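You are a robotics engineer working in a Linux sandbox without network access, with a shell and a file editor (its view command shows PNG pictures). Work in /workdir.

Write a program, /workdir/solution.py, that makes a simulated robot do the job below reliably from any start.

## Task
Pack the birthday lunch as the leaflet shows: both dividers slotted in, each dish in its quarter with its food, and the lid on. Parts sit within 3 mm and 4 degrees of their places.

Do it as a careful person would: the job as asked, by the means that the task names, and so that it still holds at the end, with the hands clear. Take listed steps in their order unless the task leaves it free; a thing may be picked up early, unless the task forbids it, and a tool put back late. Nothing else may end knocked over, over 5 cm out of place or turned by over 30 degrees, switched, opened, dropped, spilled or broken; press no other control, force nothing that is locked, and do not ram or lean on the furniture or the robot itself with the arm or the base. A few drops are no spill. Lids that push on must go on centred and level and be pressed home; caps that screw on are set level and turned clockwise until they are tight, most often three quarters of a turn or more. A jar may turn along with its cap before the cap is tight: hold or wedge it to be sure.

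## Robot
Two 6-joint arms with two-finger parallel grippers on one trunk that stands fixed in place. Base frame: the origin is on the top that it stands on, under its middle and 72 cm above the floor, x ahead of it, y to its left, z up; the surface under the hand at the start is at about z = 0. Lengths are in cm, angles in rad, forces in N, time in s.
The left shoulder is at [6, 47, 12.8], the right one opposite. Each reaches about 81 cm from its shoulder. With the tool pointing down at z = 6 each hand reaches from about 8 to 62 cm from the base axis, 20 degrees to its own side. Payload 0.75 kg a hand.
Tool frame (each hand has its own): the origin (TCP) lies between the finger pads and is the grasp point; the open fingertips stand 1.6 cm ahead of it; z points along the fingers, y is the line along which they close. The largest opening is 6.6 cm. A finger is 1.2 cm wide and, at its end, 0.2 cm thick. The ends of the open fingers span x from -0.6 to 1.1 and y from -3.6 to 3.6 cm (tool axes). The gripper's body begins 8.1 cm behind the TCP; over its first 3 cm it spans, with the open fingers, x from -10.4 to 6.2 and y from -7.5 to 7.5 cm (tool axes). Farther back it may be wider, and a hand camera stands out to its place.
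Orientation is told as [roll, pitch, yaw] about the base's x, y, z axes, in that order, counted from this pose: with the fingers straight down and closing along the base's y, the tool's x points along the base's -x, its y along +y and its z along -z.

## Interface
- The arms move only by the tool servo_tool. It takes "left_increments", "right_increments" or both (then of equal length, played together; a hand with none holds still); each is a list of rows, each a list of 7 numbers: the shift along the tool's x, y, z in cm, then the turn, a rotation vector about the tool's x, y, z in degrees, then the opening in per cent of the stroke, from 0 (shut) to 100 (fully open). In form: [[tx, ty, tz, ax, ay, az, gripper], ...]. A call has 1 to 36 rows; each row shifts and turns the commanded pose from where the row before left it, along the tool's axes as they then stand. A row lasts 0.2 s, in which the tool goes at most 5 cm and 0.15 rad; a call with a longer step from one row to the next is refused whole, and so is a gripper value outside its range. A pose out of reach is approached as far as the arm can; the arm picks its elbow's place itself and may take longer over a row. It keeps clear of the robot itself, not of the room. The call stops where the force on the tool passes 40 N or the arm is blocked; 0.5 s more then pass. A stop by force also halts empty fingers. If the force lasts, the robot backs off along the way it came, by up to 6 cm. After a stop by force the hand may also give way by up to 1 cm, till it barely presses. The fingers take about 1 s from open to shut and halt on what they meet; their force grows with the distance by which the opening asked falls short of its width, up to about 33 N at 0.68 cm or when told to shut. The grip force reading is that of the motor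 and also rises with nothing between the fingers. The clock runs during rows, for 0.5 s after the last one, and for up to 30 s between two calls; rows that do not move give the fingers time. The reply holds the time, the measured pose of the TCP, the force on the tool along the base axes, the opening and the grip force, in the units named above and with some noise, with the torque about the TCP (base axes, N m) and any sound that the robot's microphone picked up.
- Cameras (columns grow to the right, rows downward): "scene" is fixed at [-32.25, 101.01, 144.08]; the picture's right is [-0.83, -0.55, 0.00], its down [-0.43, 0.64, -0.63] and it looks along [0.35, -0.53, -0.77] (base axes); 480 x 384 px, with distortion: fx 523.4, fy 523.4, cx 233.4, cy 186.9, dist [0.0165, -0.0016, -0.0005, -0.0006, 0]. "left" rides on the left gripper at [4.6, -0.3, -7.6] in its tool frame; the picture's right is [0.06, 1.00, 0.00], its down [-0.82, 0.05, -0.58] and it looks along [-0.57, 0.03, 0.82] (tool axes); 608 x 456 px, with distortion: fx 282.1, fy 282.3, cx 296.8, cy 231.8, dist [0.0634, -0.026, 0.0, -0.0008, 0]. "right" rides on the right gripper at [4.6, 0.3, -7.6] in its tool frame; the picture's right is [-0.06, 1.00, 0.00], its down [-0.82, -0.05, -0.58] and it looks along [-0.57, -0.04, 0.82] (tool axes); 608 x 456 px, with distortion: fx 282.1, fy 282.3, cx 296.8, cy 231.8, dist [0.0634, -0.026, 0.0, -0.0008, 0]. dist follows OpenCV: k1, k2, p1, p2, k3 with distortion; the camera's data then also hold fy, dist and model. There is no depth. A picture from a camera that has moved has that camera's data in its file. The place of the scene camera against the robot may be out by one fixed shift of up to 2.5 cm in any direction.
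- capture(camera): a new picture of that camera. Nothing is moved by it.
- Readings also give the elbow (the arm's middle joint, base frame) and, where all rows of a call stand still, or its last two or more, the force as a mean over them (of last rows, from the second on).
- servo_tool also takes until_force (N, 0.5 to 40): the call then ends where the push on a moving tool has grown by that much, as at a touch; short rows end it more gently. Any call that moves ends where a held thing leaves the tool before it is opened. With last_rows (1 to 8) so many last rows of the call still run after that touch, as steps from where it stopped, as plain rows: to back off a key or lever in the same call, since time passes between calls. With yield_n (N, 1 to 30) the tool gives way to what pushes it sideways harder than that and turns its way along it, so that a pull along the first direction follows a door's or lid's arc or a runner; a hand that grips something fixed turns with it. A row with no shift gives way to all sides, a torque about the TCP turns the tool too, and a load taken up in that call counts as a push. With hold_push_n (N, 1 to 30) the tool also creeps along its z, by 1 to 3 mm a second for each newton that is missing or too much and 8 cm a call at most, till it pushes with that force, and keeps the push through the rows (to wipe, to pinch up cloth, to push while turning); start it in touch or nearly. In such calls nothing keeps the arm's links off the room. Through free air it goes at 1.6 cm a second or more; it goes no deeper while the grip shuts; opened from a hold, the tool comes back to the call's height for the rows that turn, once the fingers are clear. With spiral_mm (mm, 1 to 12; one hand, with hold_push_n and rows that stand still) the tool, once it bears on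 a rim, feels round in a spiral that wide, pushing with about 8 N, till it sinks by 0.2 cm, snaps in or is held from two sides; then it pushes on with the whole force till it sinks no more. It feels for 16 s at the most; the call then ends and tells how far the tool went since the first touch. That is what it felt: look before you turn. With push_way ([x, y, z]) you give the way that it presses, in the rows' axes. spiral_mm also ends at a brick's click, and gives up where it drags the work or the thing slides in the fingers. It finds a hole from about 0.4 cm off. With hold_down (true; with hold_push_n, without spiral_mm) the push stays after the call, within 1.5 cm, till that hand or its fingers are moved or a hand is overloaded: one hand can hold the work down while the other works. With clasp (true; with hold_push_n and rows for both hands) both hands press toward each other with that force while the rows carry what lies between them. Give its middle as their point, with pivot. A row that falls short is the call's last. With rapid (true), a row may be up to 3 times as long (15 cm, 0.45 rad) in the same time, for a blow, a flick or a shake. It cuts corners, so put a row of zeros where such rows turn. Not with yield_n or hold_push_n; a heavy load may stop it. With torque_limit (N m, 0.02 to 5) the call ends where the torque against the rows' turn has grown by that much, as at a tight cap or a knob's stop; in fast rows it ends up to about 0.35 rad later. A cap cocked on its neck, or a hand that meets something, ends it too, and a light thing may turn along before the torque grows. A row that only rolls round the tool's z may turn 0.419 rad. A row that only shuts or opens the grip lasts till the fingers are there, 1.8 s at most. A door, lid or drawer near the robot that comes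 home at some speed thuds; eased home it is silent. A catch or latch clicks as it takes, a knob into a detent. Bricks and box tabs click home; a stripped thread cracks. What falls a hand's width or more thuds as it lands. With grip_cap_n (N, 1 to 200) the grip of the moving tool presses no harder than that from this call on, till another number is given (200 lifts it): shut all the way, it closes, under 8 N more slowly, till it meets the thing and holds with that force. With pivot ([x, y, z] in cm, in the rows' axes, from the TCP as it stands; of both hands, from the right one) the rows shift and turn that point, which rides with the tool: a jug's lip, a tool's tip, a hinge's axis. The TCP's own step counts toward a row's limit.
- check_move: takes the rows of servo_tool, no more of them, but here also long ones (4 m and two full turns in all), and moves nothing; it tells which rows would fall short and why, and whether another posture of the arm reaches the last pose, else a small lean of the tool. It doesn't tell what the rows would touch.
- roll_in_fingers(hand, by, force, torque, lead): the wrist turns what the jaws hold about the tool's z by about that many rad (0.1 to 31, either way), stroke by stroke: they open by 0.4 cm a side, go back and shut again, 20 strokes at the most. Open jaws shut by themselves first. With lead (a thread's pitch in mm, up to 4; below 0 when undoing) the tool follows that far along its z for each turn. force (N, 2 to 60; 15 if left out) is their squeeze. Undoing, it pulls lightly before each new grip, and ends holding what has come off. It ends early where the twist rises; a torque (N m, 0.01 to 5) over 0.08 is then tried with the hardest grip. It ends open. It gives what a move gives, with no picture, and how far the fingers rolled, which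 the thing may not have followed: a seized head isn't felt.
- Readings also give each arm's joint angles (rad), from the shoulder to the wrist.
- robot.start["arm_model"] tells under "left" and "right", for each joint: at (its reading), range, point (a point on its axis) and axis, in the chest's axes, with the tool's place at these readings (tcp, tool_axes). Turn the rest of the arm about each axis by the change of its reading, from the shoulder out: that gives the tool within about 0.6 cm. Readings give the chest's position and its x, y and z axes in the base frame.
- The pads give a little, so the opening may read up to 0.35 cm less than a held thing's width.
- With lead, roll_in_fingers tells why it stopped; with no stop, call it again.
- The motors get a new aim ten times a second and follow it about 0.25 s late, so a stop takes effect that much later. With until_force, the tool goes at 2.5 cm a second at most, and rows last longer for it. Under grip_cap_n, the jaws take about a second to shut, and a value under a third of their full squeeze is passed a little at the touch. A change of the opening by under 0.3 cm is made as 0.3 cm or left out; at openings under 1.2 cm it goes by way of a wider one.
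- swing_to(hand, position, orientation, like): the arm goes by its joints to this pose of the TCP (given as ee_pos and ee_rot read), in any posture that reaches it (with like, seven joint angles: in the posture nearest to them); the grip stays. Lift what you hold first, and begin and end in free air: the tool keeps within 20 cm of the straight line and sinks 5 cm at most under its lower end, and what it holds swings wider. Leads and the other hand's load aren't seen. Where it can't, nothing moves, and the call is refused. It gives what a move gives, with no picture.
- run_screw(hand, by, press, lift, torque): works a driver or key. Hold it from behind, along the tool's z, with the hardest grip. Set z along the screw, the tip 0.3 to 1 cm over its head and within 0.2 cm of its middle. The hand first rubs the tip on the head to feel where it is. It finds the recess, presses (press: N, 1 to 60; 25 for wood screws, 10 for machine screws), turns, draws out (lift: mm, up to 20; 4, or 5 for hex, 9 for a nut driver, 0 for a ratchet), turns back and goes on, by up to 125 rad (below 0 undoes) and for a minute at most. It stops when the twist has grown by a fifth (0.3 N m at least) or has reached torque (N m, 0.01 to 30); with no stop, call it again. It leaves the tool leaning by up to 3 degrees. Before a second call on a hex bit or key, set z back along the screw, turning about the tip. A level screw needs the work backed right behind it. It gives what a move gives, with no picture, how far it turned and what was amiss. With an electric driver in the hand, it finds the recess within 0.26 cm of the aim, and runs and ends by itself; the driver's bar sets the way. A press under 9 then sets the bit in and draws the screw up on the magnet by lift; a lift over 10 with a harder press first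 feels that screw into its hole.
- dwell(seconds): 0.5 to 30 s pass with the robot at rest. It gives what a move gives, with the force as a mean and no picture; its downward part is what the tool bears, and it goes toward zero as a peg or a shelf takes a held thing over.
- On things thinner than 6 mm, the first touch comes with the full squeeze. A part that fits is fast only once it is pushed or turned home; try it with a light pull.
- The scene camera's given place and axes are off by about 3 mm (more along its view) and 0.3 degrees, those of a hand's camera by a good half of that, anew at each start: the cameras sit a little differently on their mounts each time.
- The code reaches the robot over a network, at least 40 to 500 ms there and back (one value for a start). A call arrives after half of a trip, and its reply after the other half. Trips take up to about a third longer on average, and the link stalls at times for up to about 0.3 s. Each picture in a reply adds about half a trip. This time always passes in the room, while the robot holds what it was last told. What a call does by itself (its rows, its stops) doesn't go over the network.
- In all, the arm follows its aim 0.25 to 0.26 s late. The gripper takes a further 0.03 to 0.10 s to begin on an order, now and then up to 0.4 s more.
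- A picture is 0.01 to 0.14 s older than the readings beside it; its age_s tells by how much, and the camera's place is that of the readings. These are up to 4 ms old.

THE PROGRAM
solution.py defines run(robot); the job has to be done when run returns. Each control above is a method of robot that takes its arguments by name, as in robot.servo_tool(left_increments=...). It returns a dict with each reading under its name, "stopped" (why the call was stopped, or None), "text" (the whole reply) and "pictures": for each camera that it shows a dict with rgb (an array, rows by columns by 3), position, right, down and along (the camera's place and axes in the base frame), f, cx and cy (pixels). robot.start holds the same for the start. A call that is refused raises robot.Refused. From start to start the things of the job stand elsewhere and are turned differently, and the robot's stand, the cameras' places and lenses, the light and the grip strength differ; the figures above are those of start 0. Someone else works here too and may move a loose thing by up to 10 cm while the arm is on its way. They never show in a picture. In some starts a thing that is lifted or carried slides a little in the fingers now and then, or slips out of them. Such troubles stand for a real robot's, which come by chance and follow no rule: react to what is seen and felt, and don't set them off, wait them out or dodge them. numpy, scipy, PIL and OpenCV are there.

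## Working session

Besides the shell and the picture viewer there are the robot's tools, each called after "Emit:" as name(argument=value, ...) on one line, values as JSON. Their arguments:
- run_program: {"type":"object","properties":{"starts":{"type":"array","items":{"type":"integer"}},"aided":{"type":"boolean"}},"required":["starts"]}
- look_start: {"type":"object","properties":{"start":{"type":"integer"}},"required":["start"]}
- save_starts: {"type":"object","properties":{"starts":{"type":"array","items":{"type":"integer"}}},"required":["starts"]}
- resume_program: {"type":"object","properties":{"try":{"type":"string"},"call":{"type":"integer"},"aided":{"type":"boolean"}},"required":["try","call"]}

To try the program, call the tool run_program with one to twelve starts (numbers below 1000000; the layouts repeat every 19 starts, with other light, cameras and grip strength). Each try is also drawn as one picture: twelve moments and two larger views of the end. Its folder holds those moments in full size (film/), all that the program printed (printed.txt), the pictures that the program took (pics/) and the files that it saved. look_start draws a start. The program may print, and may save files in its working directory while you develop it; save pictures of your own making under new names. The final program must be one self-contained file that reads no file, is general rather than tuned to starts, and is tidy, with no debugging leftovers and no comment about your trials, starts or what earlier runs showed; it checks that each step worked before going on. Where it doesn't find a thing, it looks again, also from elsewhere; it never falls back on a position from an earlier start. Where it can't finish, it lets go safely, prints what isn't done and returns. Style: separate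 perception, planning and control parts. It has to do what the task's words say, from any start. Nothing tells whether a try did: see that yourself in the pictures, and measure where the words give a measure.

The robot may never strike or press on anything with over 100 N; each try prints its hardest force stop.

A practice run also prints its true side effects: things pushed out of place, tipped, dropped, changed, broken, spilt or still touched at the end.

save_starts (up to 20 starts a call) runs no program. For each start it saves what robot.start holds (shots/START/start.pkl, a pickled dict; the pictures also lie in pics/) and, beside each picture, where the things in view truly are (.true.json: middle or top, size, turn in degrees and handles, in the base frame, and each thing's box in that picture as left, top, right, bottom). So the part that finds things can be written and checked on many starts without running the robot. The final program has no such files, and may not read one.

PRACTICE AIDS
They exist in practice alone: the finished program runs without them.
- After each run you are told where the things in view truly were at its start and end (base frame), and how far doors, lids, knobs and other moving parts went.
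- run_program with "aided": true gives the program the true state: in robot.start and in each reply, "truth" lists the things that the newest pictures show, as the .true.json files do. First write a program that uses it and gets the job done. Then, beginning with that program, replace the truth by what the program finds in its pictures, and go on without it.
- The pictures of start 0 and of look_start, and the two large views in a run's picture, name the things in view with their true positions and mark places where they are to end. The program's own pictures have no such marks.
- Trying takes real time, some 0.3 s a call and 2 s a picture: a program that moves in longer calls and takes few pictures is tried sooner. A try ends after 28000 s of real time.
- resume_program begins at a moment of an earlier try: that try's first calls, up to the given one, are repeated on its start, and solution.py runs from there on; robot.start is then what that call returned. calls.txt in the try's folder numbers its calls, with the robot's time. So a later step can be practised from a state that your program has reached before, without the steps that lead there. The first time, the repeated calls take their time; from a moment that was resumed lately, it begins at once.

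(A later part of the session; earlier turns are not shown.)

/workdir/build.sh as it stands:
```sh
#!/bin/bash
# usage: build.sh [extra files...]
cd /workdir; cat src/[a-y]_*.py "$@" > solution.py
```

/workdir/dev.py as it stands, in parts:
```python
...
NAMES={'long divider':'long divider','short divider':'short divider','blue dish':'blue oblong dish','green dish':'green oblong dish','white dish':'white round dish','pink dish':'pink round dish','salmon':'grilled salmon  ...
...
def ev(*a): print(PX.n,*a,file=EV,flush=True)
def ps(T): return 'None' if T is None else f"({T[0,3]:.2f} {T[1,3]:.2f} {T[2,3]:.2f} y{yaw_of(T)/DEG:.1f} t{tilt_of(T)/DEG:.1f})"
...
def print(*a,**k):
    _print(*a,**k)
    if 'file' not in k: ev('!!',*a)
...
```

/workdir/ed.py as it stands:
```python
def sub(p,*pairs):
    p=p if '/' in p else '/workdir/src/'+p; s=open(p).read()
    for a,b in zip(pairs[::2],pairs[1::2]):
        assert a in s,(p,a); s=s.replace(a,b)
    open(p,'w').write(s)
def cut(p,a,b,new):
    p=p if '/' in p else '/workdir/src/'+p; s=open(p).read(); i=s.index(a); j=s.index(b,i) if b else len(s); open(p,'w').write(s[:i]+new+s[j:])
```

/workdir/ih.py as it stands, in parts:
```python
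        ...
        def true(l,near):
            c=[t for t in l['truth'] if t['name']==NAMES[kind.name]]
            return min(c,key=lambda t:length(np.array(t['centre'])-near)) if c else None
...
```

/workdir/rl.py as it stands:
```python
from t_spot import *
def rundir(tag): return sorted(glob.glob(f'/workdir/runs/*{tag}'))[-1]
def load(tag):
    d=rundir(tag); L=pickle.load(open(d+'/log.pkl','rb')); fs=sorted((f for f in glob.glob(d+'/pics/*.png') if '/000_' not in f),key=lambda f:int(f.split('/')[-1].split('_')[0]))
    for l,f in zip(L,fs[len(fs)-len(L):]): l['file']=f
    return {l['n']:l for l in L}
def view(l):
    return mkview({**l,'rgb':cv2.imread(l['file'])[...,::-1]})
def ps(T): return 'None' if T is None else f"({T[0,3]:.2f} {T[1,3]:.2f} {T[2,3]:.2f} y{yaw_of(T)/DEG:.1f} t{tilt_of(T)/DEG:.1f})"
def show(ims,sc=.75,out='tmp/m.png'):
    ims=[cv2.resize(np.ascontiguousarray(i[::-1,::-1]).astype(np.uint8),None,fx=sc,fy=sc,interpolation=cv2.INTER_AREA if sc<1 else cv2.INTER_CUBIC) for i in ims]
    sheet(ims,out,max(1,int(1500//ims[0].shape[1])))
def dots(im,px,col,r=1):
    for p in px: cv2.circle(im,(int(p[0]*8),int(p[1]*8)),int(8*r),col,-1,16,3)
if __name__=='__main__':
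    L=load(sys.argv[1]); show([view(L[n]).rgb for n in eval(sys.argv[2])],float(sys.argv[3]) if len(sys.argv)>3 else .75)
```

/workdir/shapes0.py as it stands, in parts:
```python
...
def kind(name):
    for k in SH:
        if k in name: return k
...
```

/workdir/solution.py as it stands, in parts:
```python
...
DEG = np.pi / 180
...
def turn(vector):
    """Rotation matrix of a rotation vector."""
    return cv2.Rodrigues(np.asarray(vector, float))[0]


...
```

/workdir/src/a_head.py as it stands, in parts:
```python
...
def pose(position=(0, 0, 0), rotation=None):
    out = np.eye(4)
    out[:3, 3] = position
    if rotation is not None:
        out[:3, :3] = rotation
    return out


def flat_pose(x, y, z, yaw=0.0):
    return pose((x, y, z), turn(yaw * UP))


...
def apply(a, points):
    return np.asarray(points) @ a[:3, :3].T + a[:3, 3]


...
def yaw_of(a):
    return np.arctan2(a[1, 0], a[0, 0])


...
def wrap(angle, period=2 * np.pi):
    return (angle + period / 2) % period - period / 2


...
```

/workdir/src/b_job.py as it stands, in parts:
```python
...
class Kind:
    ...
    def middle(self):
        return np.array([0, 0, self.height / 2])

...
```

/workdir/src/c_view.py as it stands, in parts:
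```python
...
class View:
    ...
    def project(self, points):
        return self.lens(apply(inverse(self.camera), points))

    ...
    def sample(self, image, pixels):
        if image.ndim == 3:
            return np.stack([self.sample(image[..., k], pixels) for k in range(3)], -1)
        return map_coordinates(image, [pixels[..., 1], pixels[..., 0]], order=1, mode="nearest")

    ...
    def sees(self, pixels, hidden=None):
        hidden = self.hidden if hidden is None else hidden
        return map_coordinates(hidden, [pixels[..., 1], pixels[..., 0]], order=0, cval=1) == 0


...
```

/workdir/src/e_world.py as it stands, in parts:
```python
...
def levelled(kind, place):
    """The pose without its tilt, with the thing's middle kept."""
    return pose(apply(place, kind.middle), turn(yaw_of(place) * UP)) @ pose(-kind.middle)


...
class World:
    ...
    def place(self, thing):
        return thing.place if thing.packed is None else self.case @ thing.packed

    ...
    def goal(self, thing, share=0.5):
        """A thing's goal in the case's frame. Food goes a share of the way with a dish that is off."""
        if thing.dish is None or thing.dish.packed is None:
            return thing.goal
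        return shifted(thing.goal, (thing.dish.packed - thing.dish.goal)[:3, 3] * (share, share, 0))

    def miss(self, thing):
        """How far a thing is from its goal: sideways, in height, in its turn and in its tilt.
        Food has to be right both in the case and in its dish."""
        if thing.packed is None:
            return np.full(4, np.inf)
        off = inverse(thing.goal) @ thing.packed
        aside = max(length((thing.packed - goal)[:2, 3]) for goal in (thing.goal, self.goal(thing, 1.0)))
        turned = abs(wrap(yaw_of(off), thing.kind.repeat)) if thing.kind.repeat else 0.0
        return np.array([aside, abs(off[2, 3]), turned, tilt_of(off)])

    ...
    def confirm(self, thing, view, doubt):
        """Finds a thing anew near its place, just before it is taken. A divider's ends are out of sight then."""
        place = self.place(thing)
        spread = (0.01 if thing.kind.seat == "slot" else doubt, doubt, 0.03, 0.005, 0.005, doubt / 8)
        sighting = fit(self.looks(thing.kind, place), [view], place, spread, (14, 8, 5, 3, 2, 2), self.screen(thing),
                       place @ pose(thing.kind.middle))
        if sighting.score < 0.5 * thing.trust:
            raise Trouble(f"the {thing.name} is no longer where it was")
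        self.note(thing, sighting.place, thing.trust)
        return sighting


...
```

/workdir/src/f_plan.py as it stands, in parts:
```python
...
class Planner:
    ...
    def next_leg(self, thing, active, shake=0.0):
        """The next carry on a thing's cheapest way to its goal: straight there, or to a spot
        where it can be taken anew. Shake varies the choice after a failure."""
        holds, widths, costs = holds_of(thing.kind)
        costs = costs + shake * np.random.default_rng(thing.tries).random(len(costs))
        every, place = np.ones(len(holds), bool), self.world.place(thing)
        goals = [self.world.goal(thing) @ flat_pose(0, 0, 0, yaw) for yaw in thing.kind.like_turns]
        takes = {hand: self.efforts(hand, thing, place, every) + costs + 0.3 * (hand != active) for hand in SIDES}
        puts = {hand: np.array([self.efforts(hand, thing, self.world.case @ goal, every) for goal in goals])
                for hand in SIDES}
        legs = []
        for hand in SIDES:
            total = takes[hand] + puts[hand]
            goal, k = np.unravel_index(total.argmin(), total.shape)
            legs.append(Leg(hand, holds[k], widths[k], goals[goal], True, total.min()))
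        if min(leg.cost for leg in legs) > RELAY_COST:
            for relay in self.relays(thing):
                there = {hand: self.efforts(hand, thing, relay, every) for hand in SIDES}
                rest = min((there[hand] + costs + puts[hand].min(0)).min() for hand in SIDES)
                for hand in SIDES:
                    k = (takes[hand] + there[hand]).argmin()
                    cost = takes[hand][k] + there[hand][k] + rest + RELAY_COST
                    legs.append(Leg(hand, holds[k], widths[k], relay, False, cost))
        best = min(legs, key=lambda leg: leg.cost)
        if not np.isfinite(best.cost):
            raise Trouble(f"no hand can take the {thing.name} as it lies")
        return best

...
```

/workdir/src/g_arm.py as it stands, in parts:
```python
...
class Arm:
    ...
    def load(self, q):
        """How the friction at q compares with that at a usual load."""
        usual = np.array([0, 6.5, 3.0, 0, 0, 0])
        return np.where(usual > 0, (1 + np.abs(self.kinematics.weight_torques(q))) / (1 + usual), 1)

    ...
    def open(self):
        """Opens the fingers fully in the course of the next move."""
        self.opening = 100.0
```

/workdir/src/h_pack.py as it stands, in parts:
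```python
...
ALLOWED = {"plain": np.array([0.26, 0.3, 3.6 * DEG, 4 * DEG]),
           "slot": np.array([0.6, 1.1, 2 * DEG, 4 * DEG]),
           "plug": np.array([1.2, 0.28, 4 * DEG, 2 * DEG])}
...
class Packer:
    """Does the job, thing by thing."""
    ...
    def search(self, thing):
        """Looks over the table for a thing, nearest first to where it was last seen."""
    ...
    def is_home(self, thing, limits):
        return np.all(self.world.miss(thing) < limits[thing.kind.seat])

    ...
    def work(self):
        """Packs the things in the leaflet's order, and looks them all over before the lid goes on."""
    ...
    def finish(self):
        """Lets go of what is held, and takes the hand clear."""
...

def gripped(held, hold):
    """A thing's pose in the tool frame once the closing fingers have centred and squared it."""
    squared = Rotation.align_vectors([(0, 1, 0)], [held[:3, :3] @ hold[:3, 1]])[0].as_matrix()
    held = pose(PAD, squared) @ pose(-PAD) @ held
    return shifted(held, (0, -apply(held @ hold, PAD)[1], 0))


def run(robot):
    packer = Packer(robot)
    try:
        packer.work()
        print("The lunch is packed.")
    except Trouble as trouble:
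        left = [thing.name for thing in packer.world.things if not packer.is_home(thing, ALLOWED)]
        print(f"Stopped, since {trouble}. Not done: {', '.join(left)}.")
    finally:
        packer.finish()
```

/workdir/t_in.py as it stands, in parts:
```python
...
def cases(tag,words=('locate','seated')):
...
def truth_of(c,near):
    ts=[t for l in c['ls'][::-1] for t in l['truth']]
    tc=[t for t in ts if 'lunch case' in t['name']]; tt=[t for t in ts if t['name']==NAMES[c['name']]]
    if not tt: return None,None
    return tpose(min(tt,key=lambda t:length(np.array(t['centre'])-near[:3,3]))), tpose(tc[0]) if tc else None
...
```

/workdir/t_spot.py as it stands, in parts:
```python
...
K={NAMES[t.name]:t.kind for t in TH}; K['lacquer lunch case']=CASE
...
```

```bash
cd /workdir && cat > tmp/t.py <<'EOF'
from t_in import *
import glob
from collections import defaultdict
def evid(kind,views,place):
    shades = [view.rgb[..., 1:].mean(2) for view in views]
    ridges = [cv2.GaussianBlur(shade, (0, 0), 0.8) - cv2.GaussianBlur(shade, (0, 0), 2.5) for shade in shades]
    out=[]
    for option in (place, place @ flat_pose(0, 0, 0, np.pi)):
        a=b=0
        for view, ridge in zip(views, ridges):
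            nearby = [view.project(apply(option, kind.marks + (x, y, 0))) for x, y in itertools.product((-0.06, 0, 0.06), repeat=2)]
            e=[np.mean(kind.mark_shade * np.clip(view.sample(ridge, pixels), -8, 8) * view.sees(pixels)) for pixels in nearby]
            a+=max(e); b+=max(np.abs(e))
        out.append((a,b))
    return np.array(out)
R=defaultdict(list)
for d in sorted(glob.glob('runs/030*')+glob.glob('runs/027*')):
    tag=d[5:]
    for c in cases(tag):
        if c['name'] not in('omelette','salmon') or c['est'] is None: continue
        if c['ls'][0]['hand']!=c['ls'][1]['hand'] or c['ls'][1]['n']-c['ls'][0]['n']>2: continue
        T,C=truth_of(c,c['est'])
        if T is None: continue
        k=K[NAMES[c['name']]]; est=c['est']
        flipped=abs(wrap(yaw_of(est)-yaw_of(T)))>np.pi/2
        if flipped: est=est@flat_pose(0,0,0,np.pi)
        e=evid(k,[view(l) for l in c['ls']],est)
        R[c['name']].append([*(e[0]-e[1]),*e[0],*e[1],flipped,int(tag[-2:]),c['n']])
for k,v in R.items():
    v=np.array(v); print(k,len(v),'flipped',v[:,6].sum(),'signed wrong',(v[:,0]<0).sum(),'abs wrong',(v[:,1]<0).sum(),np.percentile(v[:,0],[0,5,50,95,100]),np.percentile(v[:,1],[0,5,50,95,100]))
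    print(v[np.argsort(np.abs(v[:,0]))[:5]]); print(v[np.argsort(np.abs(v[:,1]))[:3]])
EOF
./py tmp/t.py
```

```text
omelette 163 flipped 0.0 signed wrong 3 abs wrong 2 [-2.97  6.71 12.65 15.47 16.26] [-1.74  5.41  8.85 10.81 11.31]
[[ -0.29   0.01  -0.08   1.15   0.22   1.14   0.    65.   239.  ]
 [ -1.2   -0.49   0.24   0.97   1.43   1.45   0.    59.   397.  ]
 [  2.45   0.92   2.18   2.18  -0.27   1.26   0.    60.   314.  ]
 [  2.93   1.39   2.53   2.53  -0.39   1.14   0.    60.   272.  ]
 [ -2.97  -1.74  -0.25   0.99   2.73   2.73   0.    59.   403.  ]]
[[ -0.29   0.01  -0.08   1.15   0.22   1.14   0.    65.   239.  ]
 [  4.3    0.29   2.58   2.58  -1.72   2.29   0.    62.   323.  ]
 [ -1.2   -0.49   0.24   0.97   1.43   1.45   0.    59.   397.  ]]
salmon 73 flipped 0.0 signed wrong 0 abs wrong 1 [ 2.59 12.91 15.28 16.   16.18] [-1.22 10.04 10.95 11.64 12.05]
[[  2.59  -1.22   2.3    4.82  -0.3    6.03   0.    59.   507.  ]
 [ 12.51  10.07  12.34  12.87  -0.18   2.8    0.    68.   348.  ]
 [ 12.53  11.46  14.46  14.46   1.93   3.     0.    61.   482.  ]
 [ 12.7   10.88  13.01  13.2    0.32   2.32   0.    57.   413.  ]
 [ 13.06  11.28  14.41  14.41   1.35   3.12   0.    69.   463.  ]]
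[[  2.59  -1.22   2.3    4.82  -0.3    6.03   0.    59.   507.  ]
 [ 15.25   9.7   13.45  13.45  -1.81   3.75   0.    57.   700.  ]
 [ 15.44   9.94  14.11  14.11  -1.33   4.18   0.    66.   388.  ]]
```

```bash
cd /workdir && cat > tmp/t.py <<'EOF'
from t_in import *
ims=[]
for tag,n in (('030_start59',397),('030_start59',403),('030_start59',507),('027_start65',239),('027_start60',272),('027_start60',314),('030_start60',272),('030_start60',314)):
    for c in cases(tag):
        if c['n']==n and c['name'] in('omelette','salmon'):
            print(tag,n,c['name'],ps(c['est']),[ (t['centre'],t['yaw'],t['tilt']) for t in c['ls'][1]['truth'] if t['name']==NAMES[c['name']]])
            k=K[NAMES[c['name']]]
            for l in c['ls']:
                v=view(l); p=v.project(apply(c['est'],k.middle[None]))[0].astype(int); p=np.clip(p,70,[538,386]); sc=2.6
                im=cv2.resize(v.rgb[p[1]-70:p[1]+70,p[0]-70:p[0]+70].astype(np.uint8),None,fx=sc,fy=sc,interpolation=cv2.INTER_CUBIC)
                dots(im,(v.project(apply(c['est'],k.marks))-p+70+.5)*sc-.5,(0,0,255),.7); ims.append(im)
show(ims,1)
EOF
./py tmp/t.py
```

```text
030_start59 397 omelette (16.43 15.55 0.83 y-40.5 t0.0) [([23.6, 26.0, 2.0], -102.0, 0), ([16.5, 15.8, 1.7], -42.0, 24)]
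030_start59 403 omelette (16.46 15.56 0.68 y-41.0 t0.0) [([23.6, 26.0, 2.0], -102.0, 0), ([16.5, 15.8, 1.7], -42.0, 24)]
030_start59 507 salmon (24.09 41.12 0.84 y-40.6 t0.0) [([24.8, 41.4, 1.7], -40.0, 18)]
027_start65 239 omelette (15.92 33.95 0.63 y-157.4 t0.0) [([18.3, 58.7, 1.2], -108.0, 0), ([15.4, 33.6, 1.6], -157.0, 26)]
027_start60 314 omelette (16.87 20.03 0.57 y-120.8 t0.0) [([24.3, 31.9, 2.0], -104.0, 0), ([16.1, 20.0, 1.7], -120.0, 18)]
030_start60 272 omelette (16.88 20.06 0.50 y-120.8 t0.0) [([24.3, 31.9, 2.0], -104.0, 0), ([16.1, 20.0, 1.7], -120.0, 18)]
```

View /workdir/tmp/m.png

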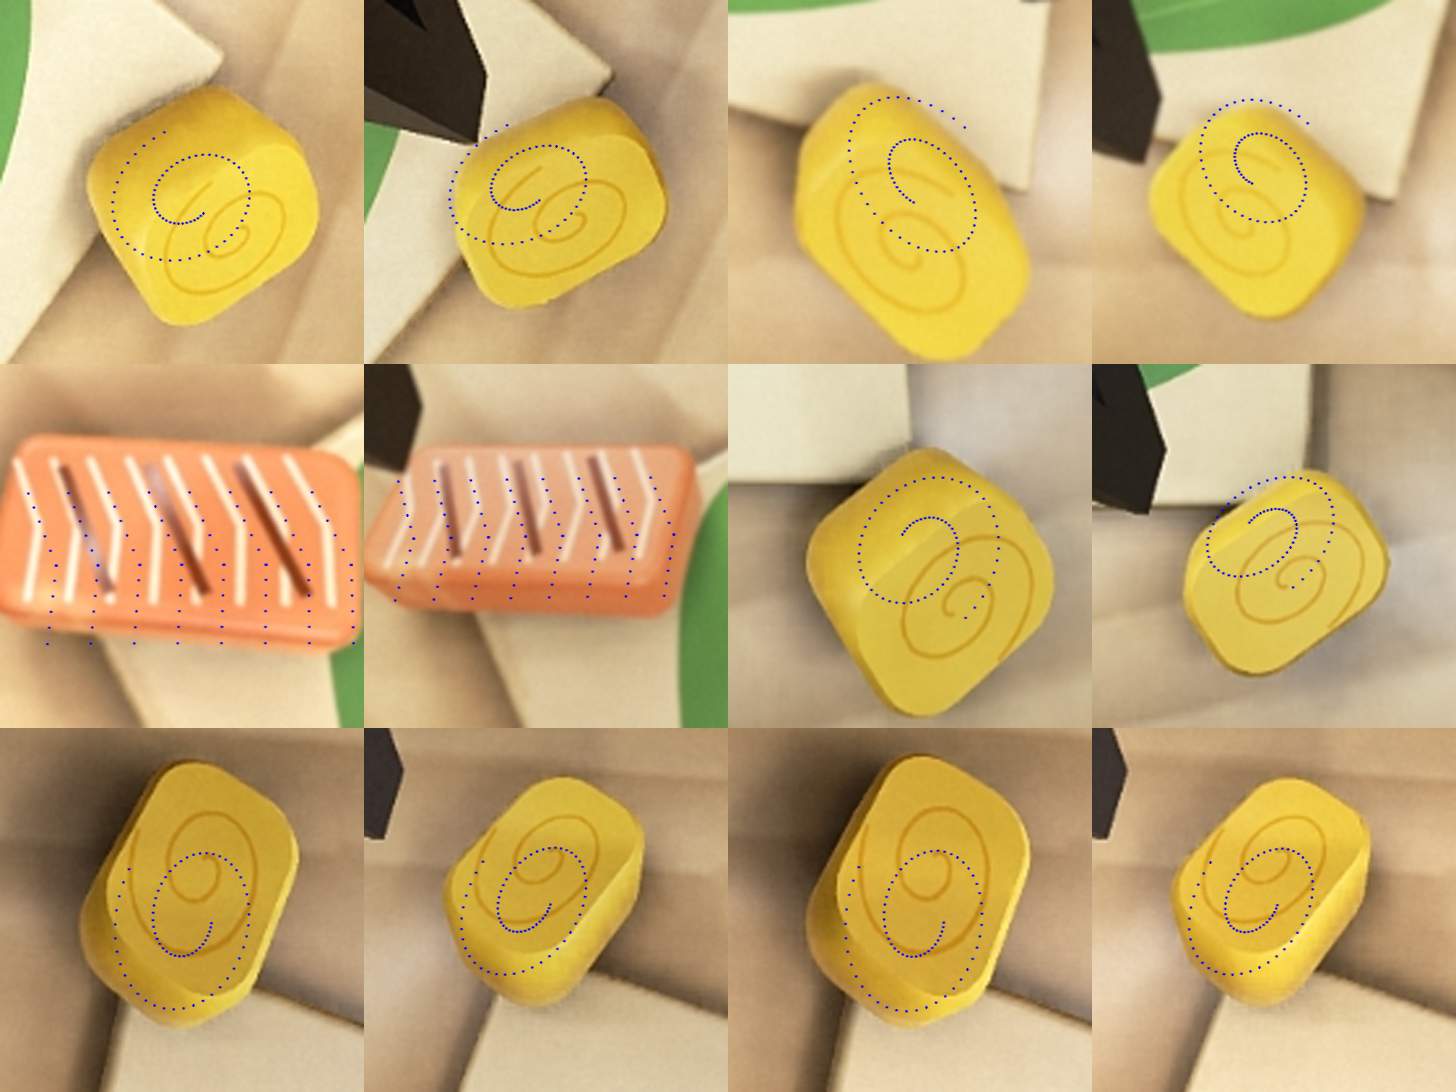

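```bash
cd /workdir && cat > tmp/e.py <<'EOF'
from ed import *
sub('e_world.py','''    def miss(self, thing):''','''    def goals(self, thing):
        """The goal in each of the turns that look the same. A dish with food in it keeps its turn."""
        goals = [self.goal(thing) @ flat_pose(0, 0, 0, yaw) for yaw in thing.kind.like_turns]
        if thing.packed is not None and any(food.dish is thing and food.packed is not None for food in self.things):
            off = wrap(yaw_of(thing.packed), thing.kind.repeat) if thing.kind.repeat else 0.0
            return [thing.goal @ flat_pose(0, 0, 0, yaw_of(thing.packed) - off)]
        return goals

    def miss(self, thing):''')
sub('e_world.py','''        goals = [self.goal(thing) @ flat_pose(0, 0, 0, yaw) for yaw in thing.kind.like_turns]
        if thing.packed''','''        if thing.packed''','''        return goals

    def miss''','''        return [self.goal(thing) @ flat_pose(0, 0, 0, yaw) for yaw in thing.kind.like_turns]

    def miss''')
sub('f_plan.py','''        every, place = np.ones(len(holds), bool), self.world.place(thing)
        goals = [self.world.goal(thing) @ flat_pose(0, 0, 0, yaw) for yaw in thing.kind.like_turns]
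''','''        every, place, goals = np.ones(len(holds), bool), self.world.place(thing), self.world.goals(thing)
''')
cut('h_pack.py','def run(robot):',None,'''def run(robot):
    packer = Packer(robot)
    try:
        packer.work()
    except Trouble as trouble:
        print(f"Stopped, since {trouble}.")
    finally:
        packer.finish()
    packer.report()
''')
sub('h_pack.py','''

def gripped(held, hold):''','''
    def report(self):
        """Prints how far each thing was last seen from its place, and what is not done."""
        packed = [(thing, self.world.miss(thing)) for thing in self.world.things if thing.packed is not None]
        print("Off their places:", ", ".join(f"{thing.name} {10 * miss[0]:.1f} mm {miss[2] / DEG:.1f} deg"
                                             for thing, miss in packed))
        left = [thing.name for thing in self.world.things if not self.is_home(thing, ALLOWED)]
        print(f"Not done: {', '.join(left)}." if left else "The lunch is packed.")


def gripped(held, hold):''')
EOF
./py tmp/e.py && ./build.sh && ./py -c "import solution" && wc -l solution.py
```

```text
2069 solution.py
```

Emit:
run_program(starts=[79,91,101,102])

```text
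start 79: the program ran to its end; ended at 1121 s after 597 calls; force stops 0; side effects: none; picture: runs/031_start79/film.png
truly, at the start (base frame, cm): lacquer lunch case middle [26.9, -1.0, 2.8], turned -94.0 degrees; long divider middle [29.5, -20.0, 2.8], turned 0.0 degrees; short divider middle [29.5, -24.4, 2.8], turned 0.0 degrees; blue oblong dish middle [45.0, 35.6, 1.8], turned -104.0 degrees; green oblong dish middle [42.0, 23.5, 1.8], turned -104.0 degrees; white round dish middle [36.2, 33.6, 2.2], turned -104.0 degrees; pink round dish middle [33.2, 21.5, 2.2], turned -104.0 degrees; grilled salmon piece middle [30.4, 41.5, 1.8], turned 93.0 degrees; omelette slice middle [24.3, 31.9, 2.0], turned -104.0 degrees; omelette slice middle [16.1, 20.0, 1.7], turned -120.0 degrees; simmered pumpkin piece middle [38.3, 46.8, 1.5], turned -11.0 degrees; moulded rice middle [29.1, 28.3, 2.4], turned -104.0 degrees; lacquer lid middle [30.5, -38.5, 1.5], turned 0.0 degrees; cypress serving board middle [33.7, 30.1, 0.4], turned -104.0 degrees; divider stand middle [29.5, -22.2, 1.0], turned 0.0 degrees; birthday lunch leaflet middle [57.1, -0.4, 13.3], turned -91.0 degrees
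truly, at the end (base frame, cm): lacquer lunch case middle [26.8, -1.4, 2.8], turned -94.0 degrees; long divider middle [26.8, -1.4, 2.6], turned -94.0 degrees; short divider middle [26.8, -1.4, 2.6], turned -4.0 degrees; blue oblong dish middle [31.9, 4.0, 1.6], turned -93.0 degrees; green oblong dish middle [21.8, -6.8, 1.6], turned -95.0 degrees; white round dish middle [30.9, -7.6, 2.0], turned 161.0 degrees; pink round dish middle [22.5, 4.7, 2.0], turned 161.0 degrees; grilled salmon piece middle [32.0, 4.0, 2.0], turned -93.0 degrees; omelette slice middle [21.9, -4.9, 2.2], turned -94.0 degrees; omelette slice middle [21.6, -8.8, 2.2], turned -94.0 degrees; simmered pumpkin piece middle [31.0, -7.5, 2.5], turned 176.0 degrees; moulded rice middle [22.6, 4.7, 2.6], turned 50.0 degrees; lacquer lid middle [26.8, -1.4, 6.4], turned 86.0 degrees; cypress serving board middle [33.7, 30.1, 0.4], turned -104.0 degrees; divider stand middle [29.5, -22.3, 1.0], turned 0.0 degrees
blue dish: the blue dish is no longer where it was
blue dish: the blue dish lies elsewhere than it was seen
pumpkin: the pumpkin is no longer where it was
pumpkin: the pumpkin is no longer where it was
pumpkin: the pumpkin is no longer where it was
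Off their places: long divider 2.4 mm 0.3 deg, short divider 0.5 mm 0.0 deg, pink dish 1.1 mm 0.0 deg, white dish 2.1 mm 0.0 deg, green dish 0.9 mm 0.9 deg, blue dish 0.6 mm 1.4 deg, omelette 0.8 mm 0.1 deg, omelette 0.8 mm 0.3 deg, salmon 1.5 mm 0.4 deg, rice 1.7 mm 0.1 deg, pumpkin 1.4 mm 0.5 deg, lid 1.5 mm 0.1 deg
The lunch is packed.

start 91: the program ran to its end; ended at 1016 s after 628 calls; force stops 0; side effects: none; picture: runs/031_start91/film.png
truly, at the start (base frame, cm): lacquer lunch case middle [26.5, -6.8, 2.8], turned -93.0 degrees; long divider middle [29.5, -25.0, 2.8], turned 0.0 degrees; short divider middle [29.5, -29.4, 2.8], turned 0.0 degrees; blue oblong dish middle [44.2, 30.3, 1.8], turned -102.0 degrees; green oblong dish middle [41.6, 18.1, 1.8], turned -102.0 degrees; white round dish middle [35.4, 28.1, 2.2], turned -102.0 degrees; pink round dish middle [32.8, 15.8, 2.2], turned -102.0 degrees; grilled salmon piece middle [27.3, 37.6, 1.8], turned 14.0 degrees; omelette slice middle [15.5, 32.1, 1.2], turned 95.0 degrees; omelette slice middle [20.3, 28.5, 2.0], turned 85.0 degrees; simmered pumpkin piece middle [34.0, 42.7, 1.5], turned -9.0 degrees; moulded rice middle [28.5, 22.6, 2.4], turned -102.0 degrees; lacquer lid middle [30.5, -43.5, 1.5], turned 0.0 degrees; cypress serving board middle [33.0, 24.5, 0.4], turned -102.0 degrees; divider stand middle [29.5, -27.2, 1.0], turned 0.0 degrees; birthday lunch leaflet middle [56.2, -10.2, 13.3], turned -93.0 degrees
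truly, at the end (base frame, cm): lacquer lunch case middle [26.2, -6.8, 2.8], turned -93.0 degrees; long divider middle [26.2, -6.8, 2.6], turned -93.0 degrees; short divider middle [26.2, -6.9, 2.6], turned -3.0 degrees; blue oblong dish middle [31.4, -1.3, 1.6], turned 86.0 degrees; green oblong dish middle [21.2, -12.3, 1.6], turned -95.0 degrees; white round dish middle [30.5, -12.8, 2.0], turned 163.0 degrees; pink round dish middle [21.9, -0.8, 2.0], turned 176.0 degrees; grilled salmon piece middle [31.3, -1.3, 2.0], turned -92.0 degrees; omelette slice middle [21.0, -14.3, 2.2], turned -94.0 degrees; omelette slice middle [21.3, -10.4, 2.2], turned -93.0 degrees; simmered pumpkin piece middle [30.5, -12.8, 2.5], turned 176.0 degrees; moulded rice middle [21.9, -0.8, 2.6], turned -21.0 degrees; lacquer lid middle [26.2, -6.9, 6.4], turned 87.0 degrees; divider stand middle [29.5, -27.3, 1.0], turned -1.0 degrees; cypress serving board middle [33.0, 24.5, 0.4], turned -102.0 degrees; birthday lunch leaflet middle [56.2, -10.2, 13.3], turned -93.0 degrees
long divider: the long divider has slid in the fingers
omelette: the omelette lies elsewhere than it was seen
Off their places: long divider 1.7 mm 0.1 deg, short divider 0.1 mm 0.2 deg, pink dish 0.8 mm 0.0 deg, white dish 1.3 mm 0.0 deg, green dish 0.9 mm 0.9 deg, blue dish 1.3 mm 0.5 deg, omelette 0.9 mm 0.9 deg, omelette 0.6 mm 0.7 deg, salmon 0.9 mm 0.9 deg, rice 0.7 mm 0.1 deg, pumpkin 1.5 mm 0.8 deg, lid 0.8 mm 0.1 deg
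The lunch is packed.

start 101: the program ran to its end; ended at 1057 s after 705 calls; force stops 0; side effects: none; picture: runs/031_start101/film.png
truly, at the start (base frame, cm): lacquer lunch case middle [26.7, -16.5, 2.8], turned -95.0 degrees; long divider middle [29.3, -35.5, 2.8], turned 0.0 degrees; short divider middle [29.3, -39.9, 2.8], turned 0.0 degrees; blue oblong dish middle [44.2, 20.3, 1.8], turned -102.0 degrees; green oblong dish middle [41.6, 8.1, 1.8], turned -102.0 degrees; white round dish middle [35.4, 18.1, 2.2], turned -102.0 degrees; pink round dish middle [32.8, 5.8, 2.2], turned -102.0 degrees; grilled salmon piece middle [25.5, 24.8, 1.8], turned -102.0 degrees; omelette slice middle [13.2, 31.8, 1.2], turned -141.0 degrees; omelette slice middle [17.3, 17.3, 1.2], turned 22.0 degrees; simmered pumpkin piece middle [32.0, 26.5, 2.3], turned -102.0 degrees; moulded rice middle [28.5, 12.6, 2.4], turned -102.0 degrees; lacquer lid middle [30.5, -53.5, 1.5], turned 0.0 degrees; cypress serving board middle [33.0, 14.5, 0.4], turned -102.0 degrees; birthday lunch leaflet middle [56.9, -16.1, 13.3], turned -92.0 degrees; divider stand middle [29.3, -37.7, 1.0], turned 0.0 degrees
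truly, at the end (base frame, cm): lacquer lunch case middle [26.6, -16.6, 2.8], turned -95.0 degrees; simmered pumpkin piece middle [30.7, -22.7, 2.5], turned 175.0 degrees; lacquer lid middle [26.6, -16.7, 6.4], turned 85.0 degrees; divider stand middle [29.3, -37.7, 1.0], turned 0.0 degrees; cypress serving board middle [33.0, 14.5, 0.4], turned -102.0 degrees; birthday lunch leaflet middle [56.9, -16.1, 13.3], turned -92.0 degrees
Off their places: long divider 1.6 mm 0.0 deg, short divider 1.9 mm 0.1 deg, pink dish 1.2 mm 0.0 deg, white dish 0.3 mm 0.0 deg, green dish 0.4 mm 0.6 deg, blue dish 0.5 mm 1.0 deg, omelette 1.8 mm 0.2 deg, omelette 0.9 mm 0.0 deg, salmon 1.0 mm 1.1 deg, rice 1.5 mm 0.1 deg, pumpkin 1.4 mm 0.6 deg, lid 1.0 mm 0.1 deg
The lunch is packed.

start 102: the program ran to its end; ended at 1138 s after 804 calls; force stops 0; side effects: none; picture: runs/031_start102/film.png
truly, at the start (base frame, cm): lacquer lunch case middle [26.9, -8.5, 2.8], turned -89.0 degrees; long divider middle [29.5, -25.0, 2.8], turned 0.0 degrees; short divider middle [29.5, -29.4, 2.8], turned 0.0 degrees; blue oblong dish middle [44.2, 30.3, 1.8], turned -102.0 degrees; green oblong dish middle [41.6, 18.1, 1.8], turned -102.0 degrees; white round dish middle [35.4, 28.1, 2.2], turned -102.0 degrees; pink round dish middle [32.8, 15.8, 2.2], turned -102.0 degrees; grilled salmon piece middle [26.6, 33.5, 1.8], turned -53.0 degrees; omelette slice middle [17.0, 34.6, 1.2], turned 78.0 degrees; omelette slice middle [10.8, 15.5, 1.2], turned 121.0 degrees; simmered pumpkin piece middle [35.4, 40.2, 1.9], turned -123.0 degrees; moulded rice middle [27.2, 25.3, 2.4], turned -65.0 degrees; lacquer lid middle [30.5, -43.5, 1.5], turned 0.0 degrees;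 cypress serving board middle [33.0, 24.5, 0.4], turned -102.0 degrees; divider stand middle [29.5, -27.2, 1.0], turned 0.0 degrees; birthday lunch leaflet middle [55.5, -5.0, 13.3], turned -90.0 degrees
truly, at the end (base frame, cm): lacquer lunch case middle [27.0, -8.6, 2.8], turned -89.0 degrees; simmered pumpkin piece middle [31.9, -14.2, 2.5], turned 2.0 degrees; lacquer lid middle [27.0, -8.6, 6.4], turned 91.0 degrees; divider stand middle [29.5, -27.3, 1.0], turned 0.0 degrees; cypress serving board middle [33.0, 24.5, 0.4], turned -102.0 degrees
short divider: the short divider is not where it was seen
blue dish: the blue dish is not where it was seen
omelette: the left arm stopped: stopped in row 11 (left hand): the held thing left the tool; the commanded pose is now the measured one
The omelette slipped out of the fingers.
Off their places: long divider 1.3 mm 0.0 deg, short divider 1.4 mm 0.0 deg, pink dish 0.3 mm 0.0 deg, white dish 1.0 mm 0.0 deg, green dish 0.7 mm 1.8 deg, blue dish 1.0 mm 0.7 deg, omelette 1.3 mm 1.2 deg, omelette 1.6 mm 0.1 deg, salmon 1.0 mm 0.5 deg, rice 0.7 mm 0.3 deg, pumpkin 0.9 mm 0.4 deg, lid 0.5 mm 0.2 deg
The lunch is packed.
```

View /workdir/runs/031_start79/film.png

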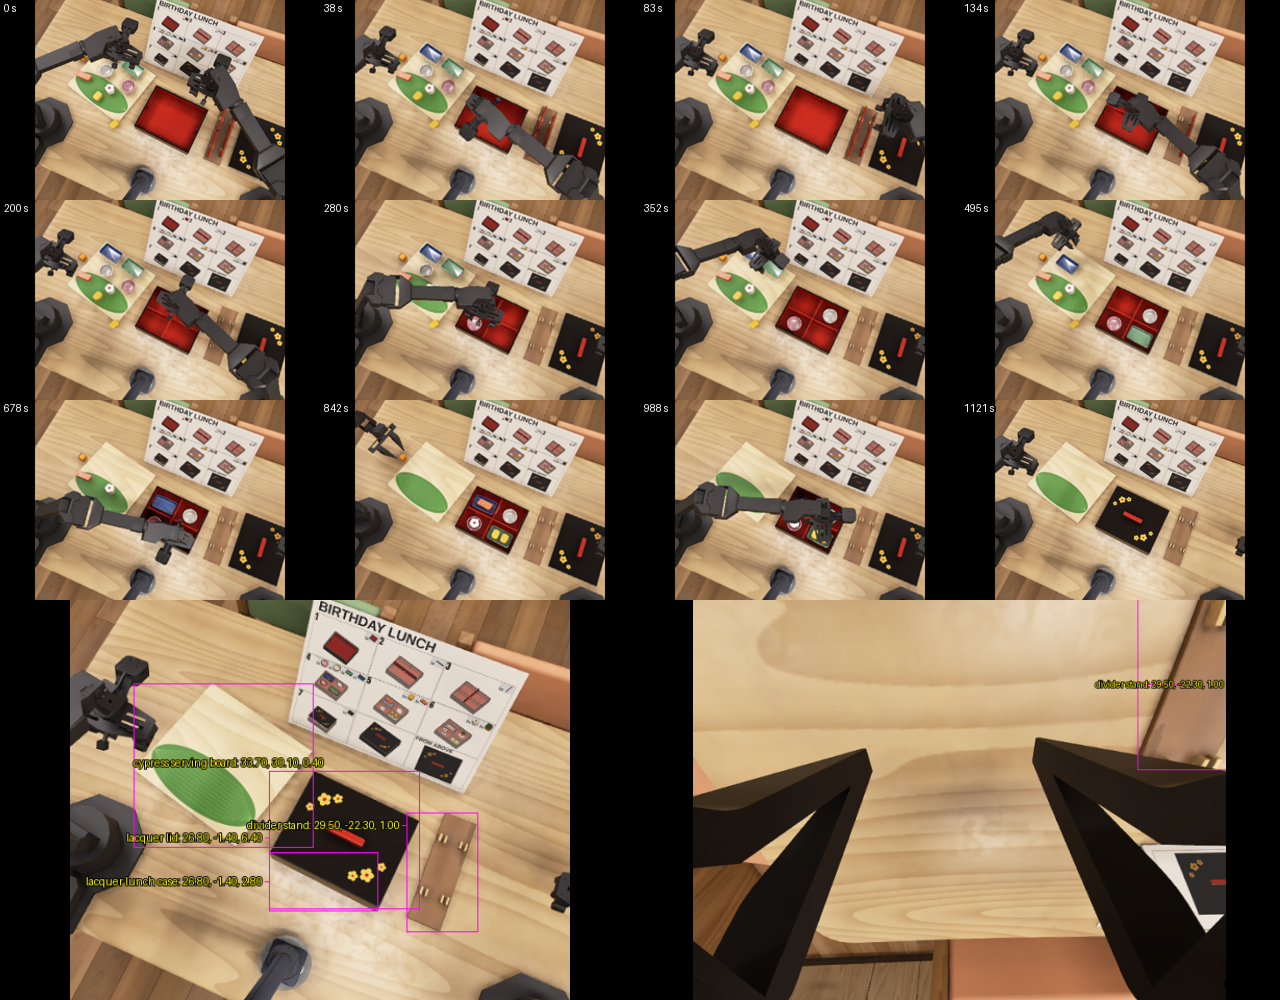

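```bash
cd /workdir && cp solution.py tmp/solution_031.py && ls runs/031_start79 && grep -n capture runs/031_start79/calls.txt | sed -n '105,140p' | cut -c1-60 | tr '\n' ';'
```

```text
calls.txt
film
film.png
pics
printed.txt
solution.py
387:387 709.2 s capture;389:389 715.9 s capture;393:393 721.5 s capture;398:398 729.1 s capture;400:400 731.4 s capture;402:402 735.7 s capture;404:404 738.0 s capture;406:406 745.8 s capture;412:412 754.1 s capture;416:416 761.0 s capture;418:418 767.5 s capture;421:421 771.6 s capture;427:427 780.6 s capture;429:429 782.8 s capture;431:431 788.0 s capture;433:433 790.3 s capture;435:435 799.4 s capture;440:440 806.9 s capture;444:444 819.6 s capture;446:446 821.9 s capture;449:449 835.0 s capture;454:454 842.2 s capture;457:457 848.3 s capture;459:459 850.5 s capture;461:461 856.1 s capture;467:467 864.8 s capture;470:470 874.5 s capture;472:472 876.7 s capture;474:474 881.7 s capture;479:479 889.0 s capture;483:483 896.4 s capture;486:486 908.0 s capture;492:492 916.2 s capture;515:515 955.8 s capture;518:518 959.2 s capture;522:522 966.9 s capture;
```

```bash
cd /workdir && cat > tmp/e.py <<'EOF'
from ed import *
sub('e_world.py','''                       place @ pose(thing.kind.middle))
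        if sighting.score < 0.5''','''                       levelled(thing.kind, place) @ pose(thing.kind.middle))
        if sighting.score < 0.5''')
EOF
./py tmp/e.py; cat > tmp/t.py <<'EOF'
import glob,re
n=0
for d in sorted(glob.glob('runs/0[12]*')+glob.glob('runs/030*')):
    try: ev=open(d+'/events.txt').read().split('\n'); tx=open(d+'/texts.txt').read().split('\n')
    except OSError: continue
    n+=1
    for i,l in enumerate(ev):
        m=re.match(r'(\d+) !! (.*?): .*row (\d+).*left the tool',l)
        if m:
            t=[x for x in tx if x.startswith(m[1]+' ')][0]; pos=re.search(r'pos=(\[.*?\])',t)[1]
            took=[int(x.split()[0]) for x in ev[:i] if ' took ' in x]
            nx=[x for x in ev[i:] if re.match(rf'\d+ locate {m[2]} .*true',x)]
            print(d[5:],m[1],m[2],'row',m[3],'after',int(m[1])-(took[-1] if took else 0),pos,[re.search(r'true.*',x)[0] for x in nx[:2]][-1:])
print(n)
EOF
./py tmp/t.py
```

```text
021_start1 47 long divider row 5 after 47 [30.01, -34.8, 9.7] ['true(28.5 -34.9 0.8 y1.0 t0)']
021_start19 45 long divider row 5 after 45 [30.84, -20.26, 10.08] ['true(29.7 -20.1 0.8 y0.0 t0)']
021_start19 63 long divider row 5 after 63 [28.08, -20.57, 10.39] ['true(29.5 -20.2 0.8 y-1.0 t0)']
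021_start19 91 long divider row 5 after 91 [31.06, -20.25, 10.88] ['true(29.9 -21.9 2.0 y0.0 t90)']
023_start5 928 lid row 5 after 41 [30.71, -43.04, 9.56] ['true(30.2 -43.5 0.0 y0.0 t0)']
027_start68 426 pumpkin row 10 after 2 [30.65, 18.92, 9.85] ['true(31.0 28.8 0.8 y-65.0 t0)']
027_start68 444 pumpkin row 5 after 20 [30.49, 28.17, 10.16] ['true(31.1 28.4 0.8 y-65.0 t0)']
027_start69 506 pumpkin row 6 after 2 [31.67, 26.48, 11.57] ['true(31.7 31.1 0.8 y28.0 t0)']
027_start69 525 pumpkin row 5 after 2 [25.31, 19.41, 9.75] ['true(31.0 28.8 0.8 y29.0 t0)']
027_start72 579 salmon row 13 after 2 [28.9, 26.03, 10.51] ['true(28.3 29.2 0.8 y84.0 t0)']
027_start72 836 pumpkin row 5 after 48 [31.02, -13.63, 10.5] ['true(30.9 -13.1 1.0 y172.0 t0)']
030_start59 238 white dish row 5 after 23 [12.08, 0.24, 10.98] ['true(12.2 0.6 0.0 y-106.0 t0)']
030_start72 492 pumpkin row 5 after 49 [34.26, 43.81, 9.61] ['true(34.1 44.4 0.0 y-10.0 t90)']
66
```

```bash
cd /workdir && cat > tmp/t.py <<'EOF'
import glob,json,re
for d in sorted(glob.glob('shots/*'),key=lambda d:int(d.split('/')[-1])):
    seen={}
    for f in glob.glob(d+'/**/*.true.json',recursive=True):
        j=json.load(open(f)); j=j if isinstance(j,list) else j.get('things',j)
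        for t in j:
            if t.get('tilt',0)>3 and 'leaf' not in t['name']: seen[t['name'][:9],tuple(t.get('centre',()))]=t['tilt']
    print(d,int(d.split('/')[-1])%19,seen)
EOF
./py tmp/t.py; grep -n "omelette" runs/022_start8/events.txt | head -30; grep -l "t1[0-9][0-9])" runs/*/events.txt
```

```text
shots/0 0 {}
shots/1 1 {}
shots/2 2 {('grilled s', (24.8, 41.4, 1.7)): 18, ('omelette ', (16.5, 15.8, 1.7)): 25}
shots/3 3 {('omelette ', (16.1, 20.0, 1.7)): 18, ('simmered ', (38.3, 46.8, 1.5)): 90}
shots/4 4 {('simmered ', (32.7, 40.8, 1.9)): 18}
shots/5 5 {}
shots/6 6 {}
shots/7 7 {('simmered ', (35.4, 40.2, 1.9)): 28}
shots/8 8 {('omelette ', (15.4, 33.6, 1.6)): 26}
shots/9 9 {('simmered ', (35.4, 40.4, 1.8)): 19}
shots/10 10 {('simmered ', (36.1, 40.2, 1.9)): 26}
shots/11 11 {}
shots/12 12 {('simmered ', (33.0, 40.7, 1.9)): 29}
shots/13 13 {}
shots/14 14 {}
shots/15 15 {('simmered ', (34.0, 42.7, 1.5)): 90}
shots/16 16 {}
shots/17 17 {}
shots/18 18 {}
shots/19 0 {}
shots/24 5 {}
113:422 locate omelette l 0.94/1.00 (16.01 33.98 0.59 y-156.9 t24.5) true(15.4 33.6 -0.1 y-157.0 t25)
121:453 locate omelette l 0.91/1.00 (23.42 5.23 2.56 y169.9 t89.8) true(23.2 6.3 1.0 y73.0 t90)
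127:479 locate omelette l 0.95/1.00 (11.39 10.09 0.00 y-35.3 t0.0) true(11.2 10.0 0.0 y-36.0 t180)
135:508 locate omelette l 0.91/1.00 (23.68 7.21 1.00 y-90.8 t0.0) true(23.5 7.0 1.0 y-91.0 t180)
137:512 locate omelette l 0.95/1.00 (18.23 58.70 -0.00 y-107.6 t0.0) true(18.3 58.7 0.0 y-108.0 t0)
145:540 locate omelette l 0.94/1.00 (23.68 11.08 1.00 y-89.1 t0.0) true(23.5 10.9 1.0 y-89.0 t0)
231:807 locate omelette l 0.81/1.00 (23.11 7.31 1.00 y87.4 t0.1) true(22.9 7.2 1.0 y-92.0 t180)
240:833 locate omelette l 0.91/1.00 (23.71 6.96 1.00 y-89.9 t0.0) true(23.5 6.8 1.0 y90.0 t180)
242:837 locate omelette l 0.92/1.00 (23.49 11.23 1.00 y-90.5 t0.0) true(23.3 11.1 1.0 y-91.0 t0)
251:868 locate omelette l 0.88/1.00 (23.82 10.79 1.00 y-89.2 t0.0) true(23.6 10.7 1.0 y-89.0 t0)
runs/022_start8/events.txt
```

```bash
cd /workdir && cat src/f_kin.py && cat > tmp/t.py <<'EOF'
from t_in import *
ims=[]; k=K['omelette slice']
for c in cases('022_start8'):
    if c['n'] in (453,479,508,512):
        for l in c['ls']:
            v=view(l); p=v.project(apply(c['est'],k.middle[None]))[0].astype(int); p=np.clip(p,70,[538,386]); sc=2.2
            ims.append(cv2.resize(v.rgb[p[1]-70:p[1]+70,p[0]-70:p[0]+70].astype(np.uint8),None,fx=sc,fy=sc,interpolation=cv2.INTER_CUBIC))
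show(ims,1)
EOF
./py tmp/t.py
```

```text
# =====================================================================================
# Planning
# =====================================================================================

class Kinematics:
    """The six joints of one arm, as the robot describes them."""

    def __init__(self, model, chest):
        self.used = [i for i, axis in enumerate(model["axis"]) if any(axis)]
        self.at = np.array(model["at"])[self.used]
        self.limits = np.array(model["range"])[self.used]
        self.axes = unit(np.array(model["axis"])[self.used])
        self.points = np.array(model["point"])[self.used] + chest
        axes = Rotation.from_matrix(np.array(model["tool_axes"]).T).as_matrix()
        self.tool = pose(np.array(model["tcp"]) + chest, axes)
        self.shoulder = self.points[1]
        self.wrist_back = length(self.tool[:3, 3] - self.points[4])
        self.upper_arm = length(self.points[2] - self.points[1])
        self.forearm = length(self.points[4] - self.points[2])

    def chain(self, q):
        """The tool's pose, and the joints' axes and points."""
        link, axes, points = np.eye(4), np.zeros((6, 3)), np.zeros((6, 3))
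        for j in range(6):
            axes[j], points[j] = link[:3, :3] @ self.axes[j], apply(link, self.points[j])
            spin = turn(self.axes[j] * (q[j] - self.at[j]))
            link = link @ pose(self.points[j] - spin @ self.points[j], spin)
        return link @ self.tool, axes, points

    def forward(self, q):
        return self.chain(q)[0]

    def jacobian(self, q):
        tool, axes, points = self.chain(q)
        return np.vstack([np.cross(axes, tool[:3, 3] - points).T, axes.T])

    def weight_torques(self, q):
        """Rough torques (N m) of the arm's own weight about its joints."""
        tool, axes, points = self.chain(q)
        masses = np.array([0, 0.8, 0.32, 0.41, 0, 0.8])
        middles = (points + np.vstack([points[1:], tool[:3, 3]])) / 2
        levers = [masses[j:] @ (middles[j:] - points[j]) for j in range(6)]
        return (np.cross(levers, -0.0981 * UP) * axes).sum(1)

    def solve(self, target, q, forward):
        """Joint angles near q that bring the tool to the target."""
        q = np.array(q, float)
        for _ in range(30):
            error = step_between(forward(q), target)
            if length(error[:3]) < 2e-3 and length(error[3:]) < 5e-5:
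                return q
            change = np.linalg.lstsq(self.jacobian(q), error, rcond=1e-5)[0]
            q += change * min(1, 0.4 / np.abs(change).max())
        raise Trouble("a pose is out of reach")

    def line(self, q, target, speed, forward):
        """Joint angles along a straight line to the target, speed cm apart. The hand turns about
        the vertical, the way round that its wrist allows."""
        start = forward(q)
        short_way = wrap(np.arctan2(target[1, 1], target[0, 1]) - np.arctan2(start[1, 1], start[0, 1]))
        step = step_between(start, pose(target[:3, 3], turn(-short_way * UP) @ target[:3, :3]))
        for spin in (short_way, short_way - np.copysign(2 * np.pi, short_way)):
            count = int(max(length(step[:3]) / speed, (length(step[3:]) + abs(spin)) / 0.135)) + 1
            joints = [q]
            for share in np.arange(1, count + 1) / count:
                between = nudged(nudged(start, step * share), np.r_[0, 0, 0, 0, 0, spin * share])
                joints.append(self.solve(between, joints[-1], forward))
            if self.can_follow(np.array(joints)):
                return np.array(joints[1:])
        raise Trouble("a move would take a joint past its limit")

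    def lift(self, q, target, speed, forward):
        """Joint angles that raise the tool to a target, or else as high by the shoulder alone."""
        with suppress(Trouble):
            return self.line(q, target, speed, forward)
        rise = target[2, 3] - forward(q)[2, 3]
        return q + np.outer(np.linspace(0, rise, int(rise / speed) + 2)[1:], np.eye(6)[1] / self.jacobian(q)[2, 1])

    def bow(self, q, target, speed, forward, up, out):
        """Joint angles that lead evenly to the target's usual posture, but for a bow up and out."""
        change = wrap(self.solve(target, self.at, forward)) - q
        count = int(np.max((np.abs(change) + 3 * up) * (60, 50, 50, 30, 30, 30)) / speed) + 2
        share = np.linspace(0, 1, count + 1)
        joints = q + np.outer(share, change) + np.outer(np.sin(np.pi * share), (-out, -up, 0, 0, up / 2, 0))
        if not self.can_follow(joints):
            raise Trouble("a move would take a joint past its limit")
        return joints[1:]

    def can_follow(self, joints):
        within = (joints[1:] > self.limits[:, 0] + 0.02) & (joints[1:] < self.limits[:, 1] - 0.02)
        spare = [self.upper_arm + self.forearm - length(self.chain(q)[2][4] - self.shoulder) for q in joints]
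        return np.all(within) and np.abs(np.diff(joints, axis=0)).max() < 0.4 and min(spare) > min(0.8, spare[0] - 0.01)

    def refine(self, q, tool):
        """Read joint angles, made finer by the tool's read pose."""
        weights = np.array([100, 100, 100, 2000, 2000, 2000])
        jacobian = self.jacobian(q) * weights[:, None]
        error = step_between(self.forward(q), tool) * weights
        return q + np.linalg.solve(jacobian.T @ jacobian + 100 ** 2 * np.eye(6), jacobian.T @ error)

    def strain(self, tools):
        """How awkward each of some poses is for the arm; infinite for those it cannot take."""
        wrist = tools[:, :3, 3] - self.wrist_back * tools[:, :3, 2] - self.shoulder
        stretch, radius = length(wrist), length(wrist[:, :2])
        at_wrist = (self.forearm ** 2 + stretch ** 2 - self.upper_arm ** 2) / (2 * self.forearm * stretch)
        slope = np.arctan2(wrist[:, 2], radius) - np.arccos(np.clip(at_wrist, -1, 1))
        forearm = np.c_[unit(wrist[:, :2]) * np.cos(slope)[:, None], np.sin(slope)]
        bend = np.arccos(np.clip((forearm * tools[:, :3, 2]).sum(1), -1, 1))
        roll = np.arccos(np.clip((unit(np.cross(forearm, tools[:, :3, 2])) * tools[:, :3, 1]).sum(1), -1, 1))
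        spare = self.upper_arm + self.forearm - stretch
        margins = np.array([(spare - 1.3) / 4.5, (radius - 13.5) / 5, (bend - 0.3) / 0.3,
                            (self.limits[4, 1] - 0.12 - bend) / 0.3, (self.limits[5, 1] - 0.2 - roll) / 0.4])
        return np.where(margins.min(0) > 0, 2.5 * (np.maximum(1 - margins, 0) ** 2).sum(0), np.inf)
```

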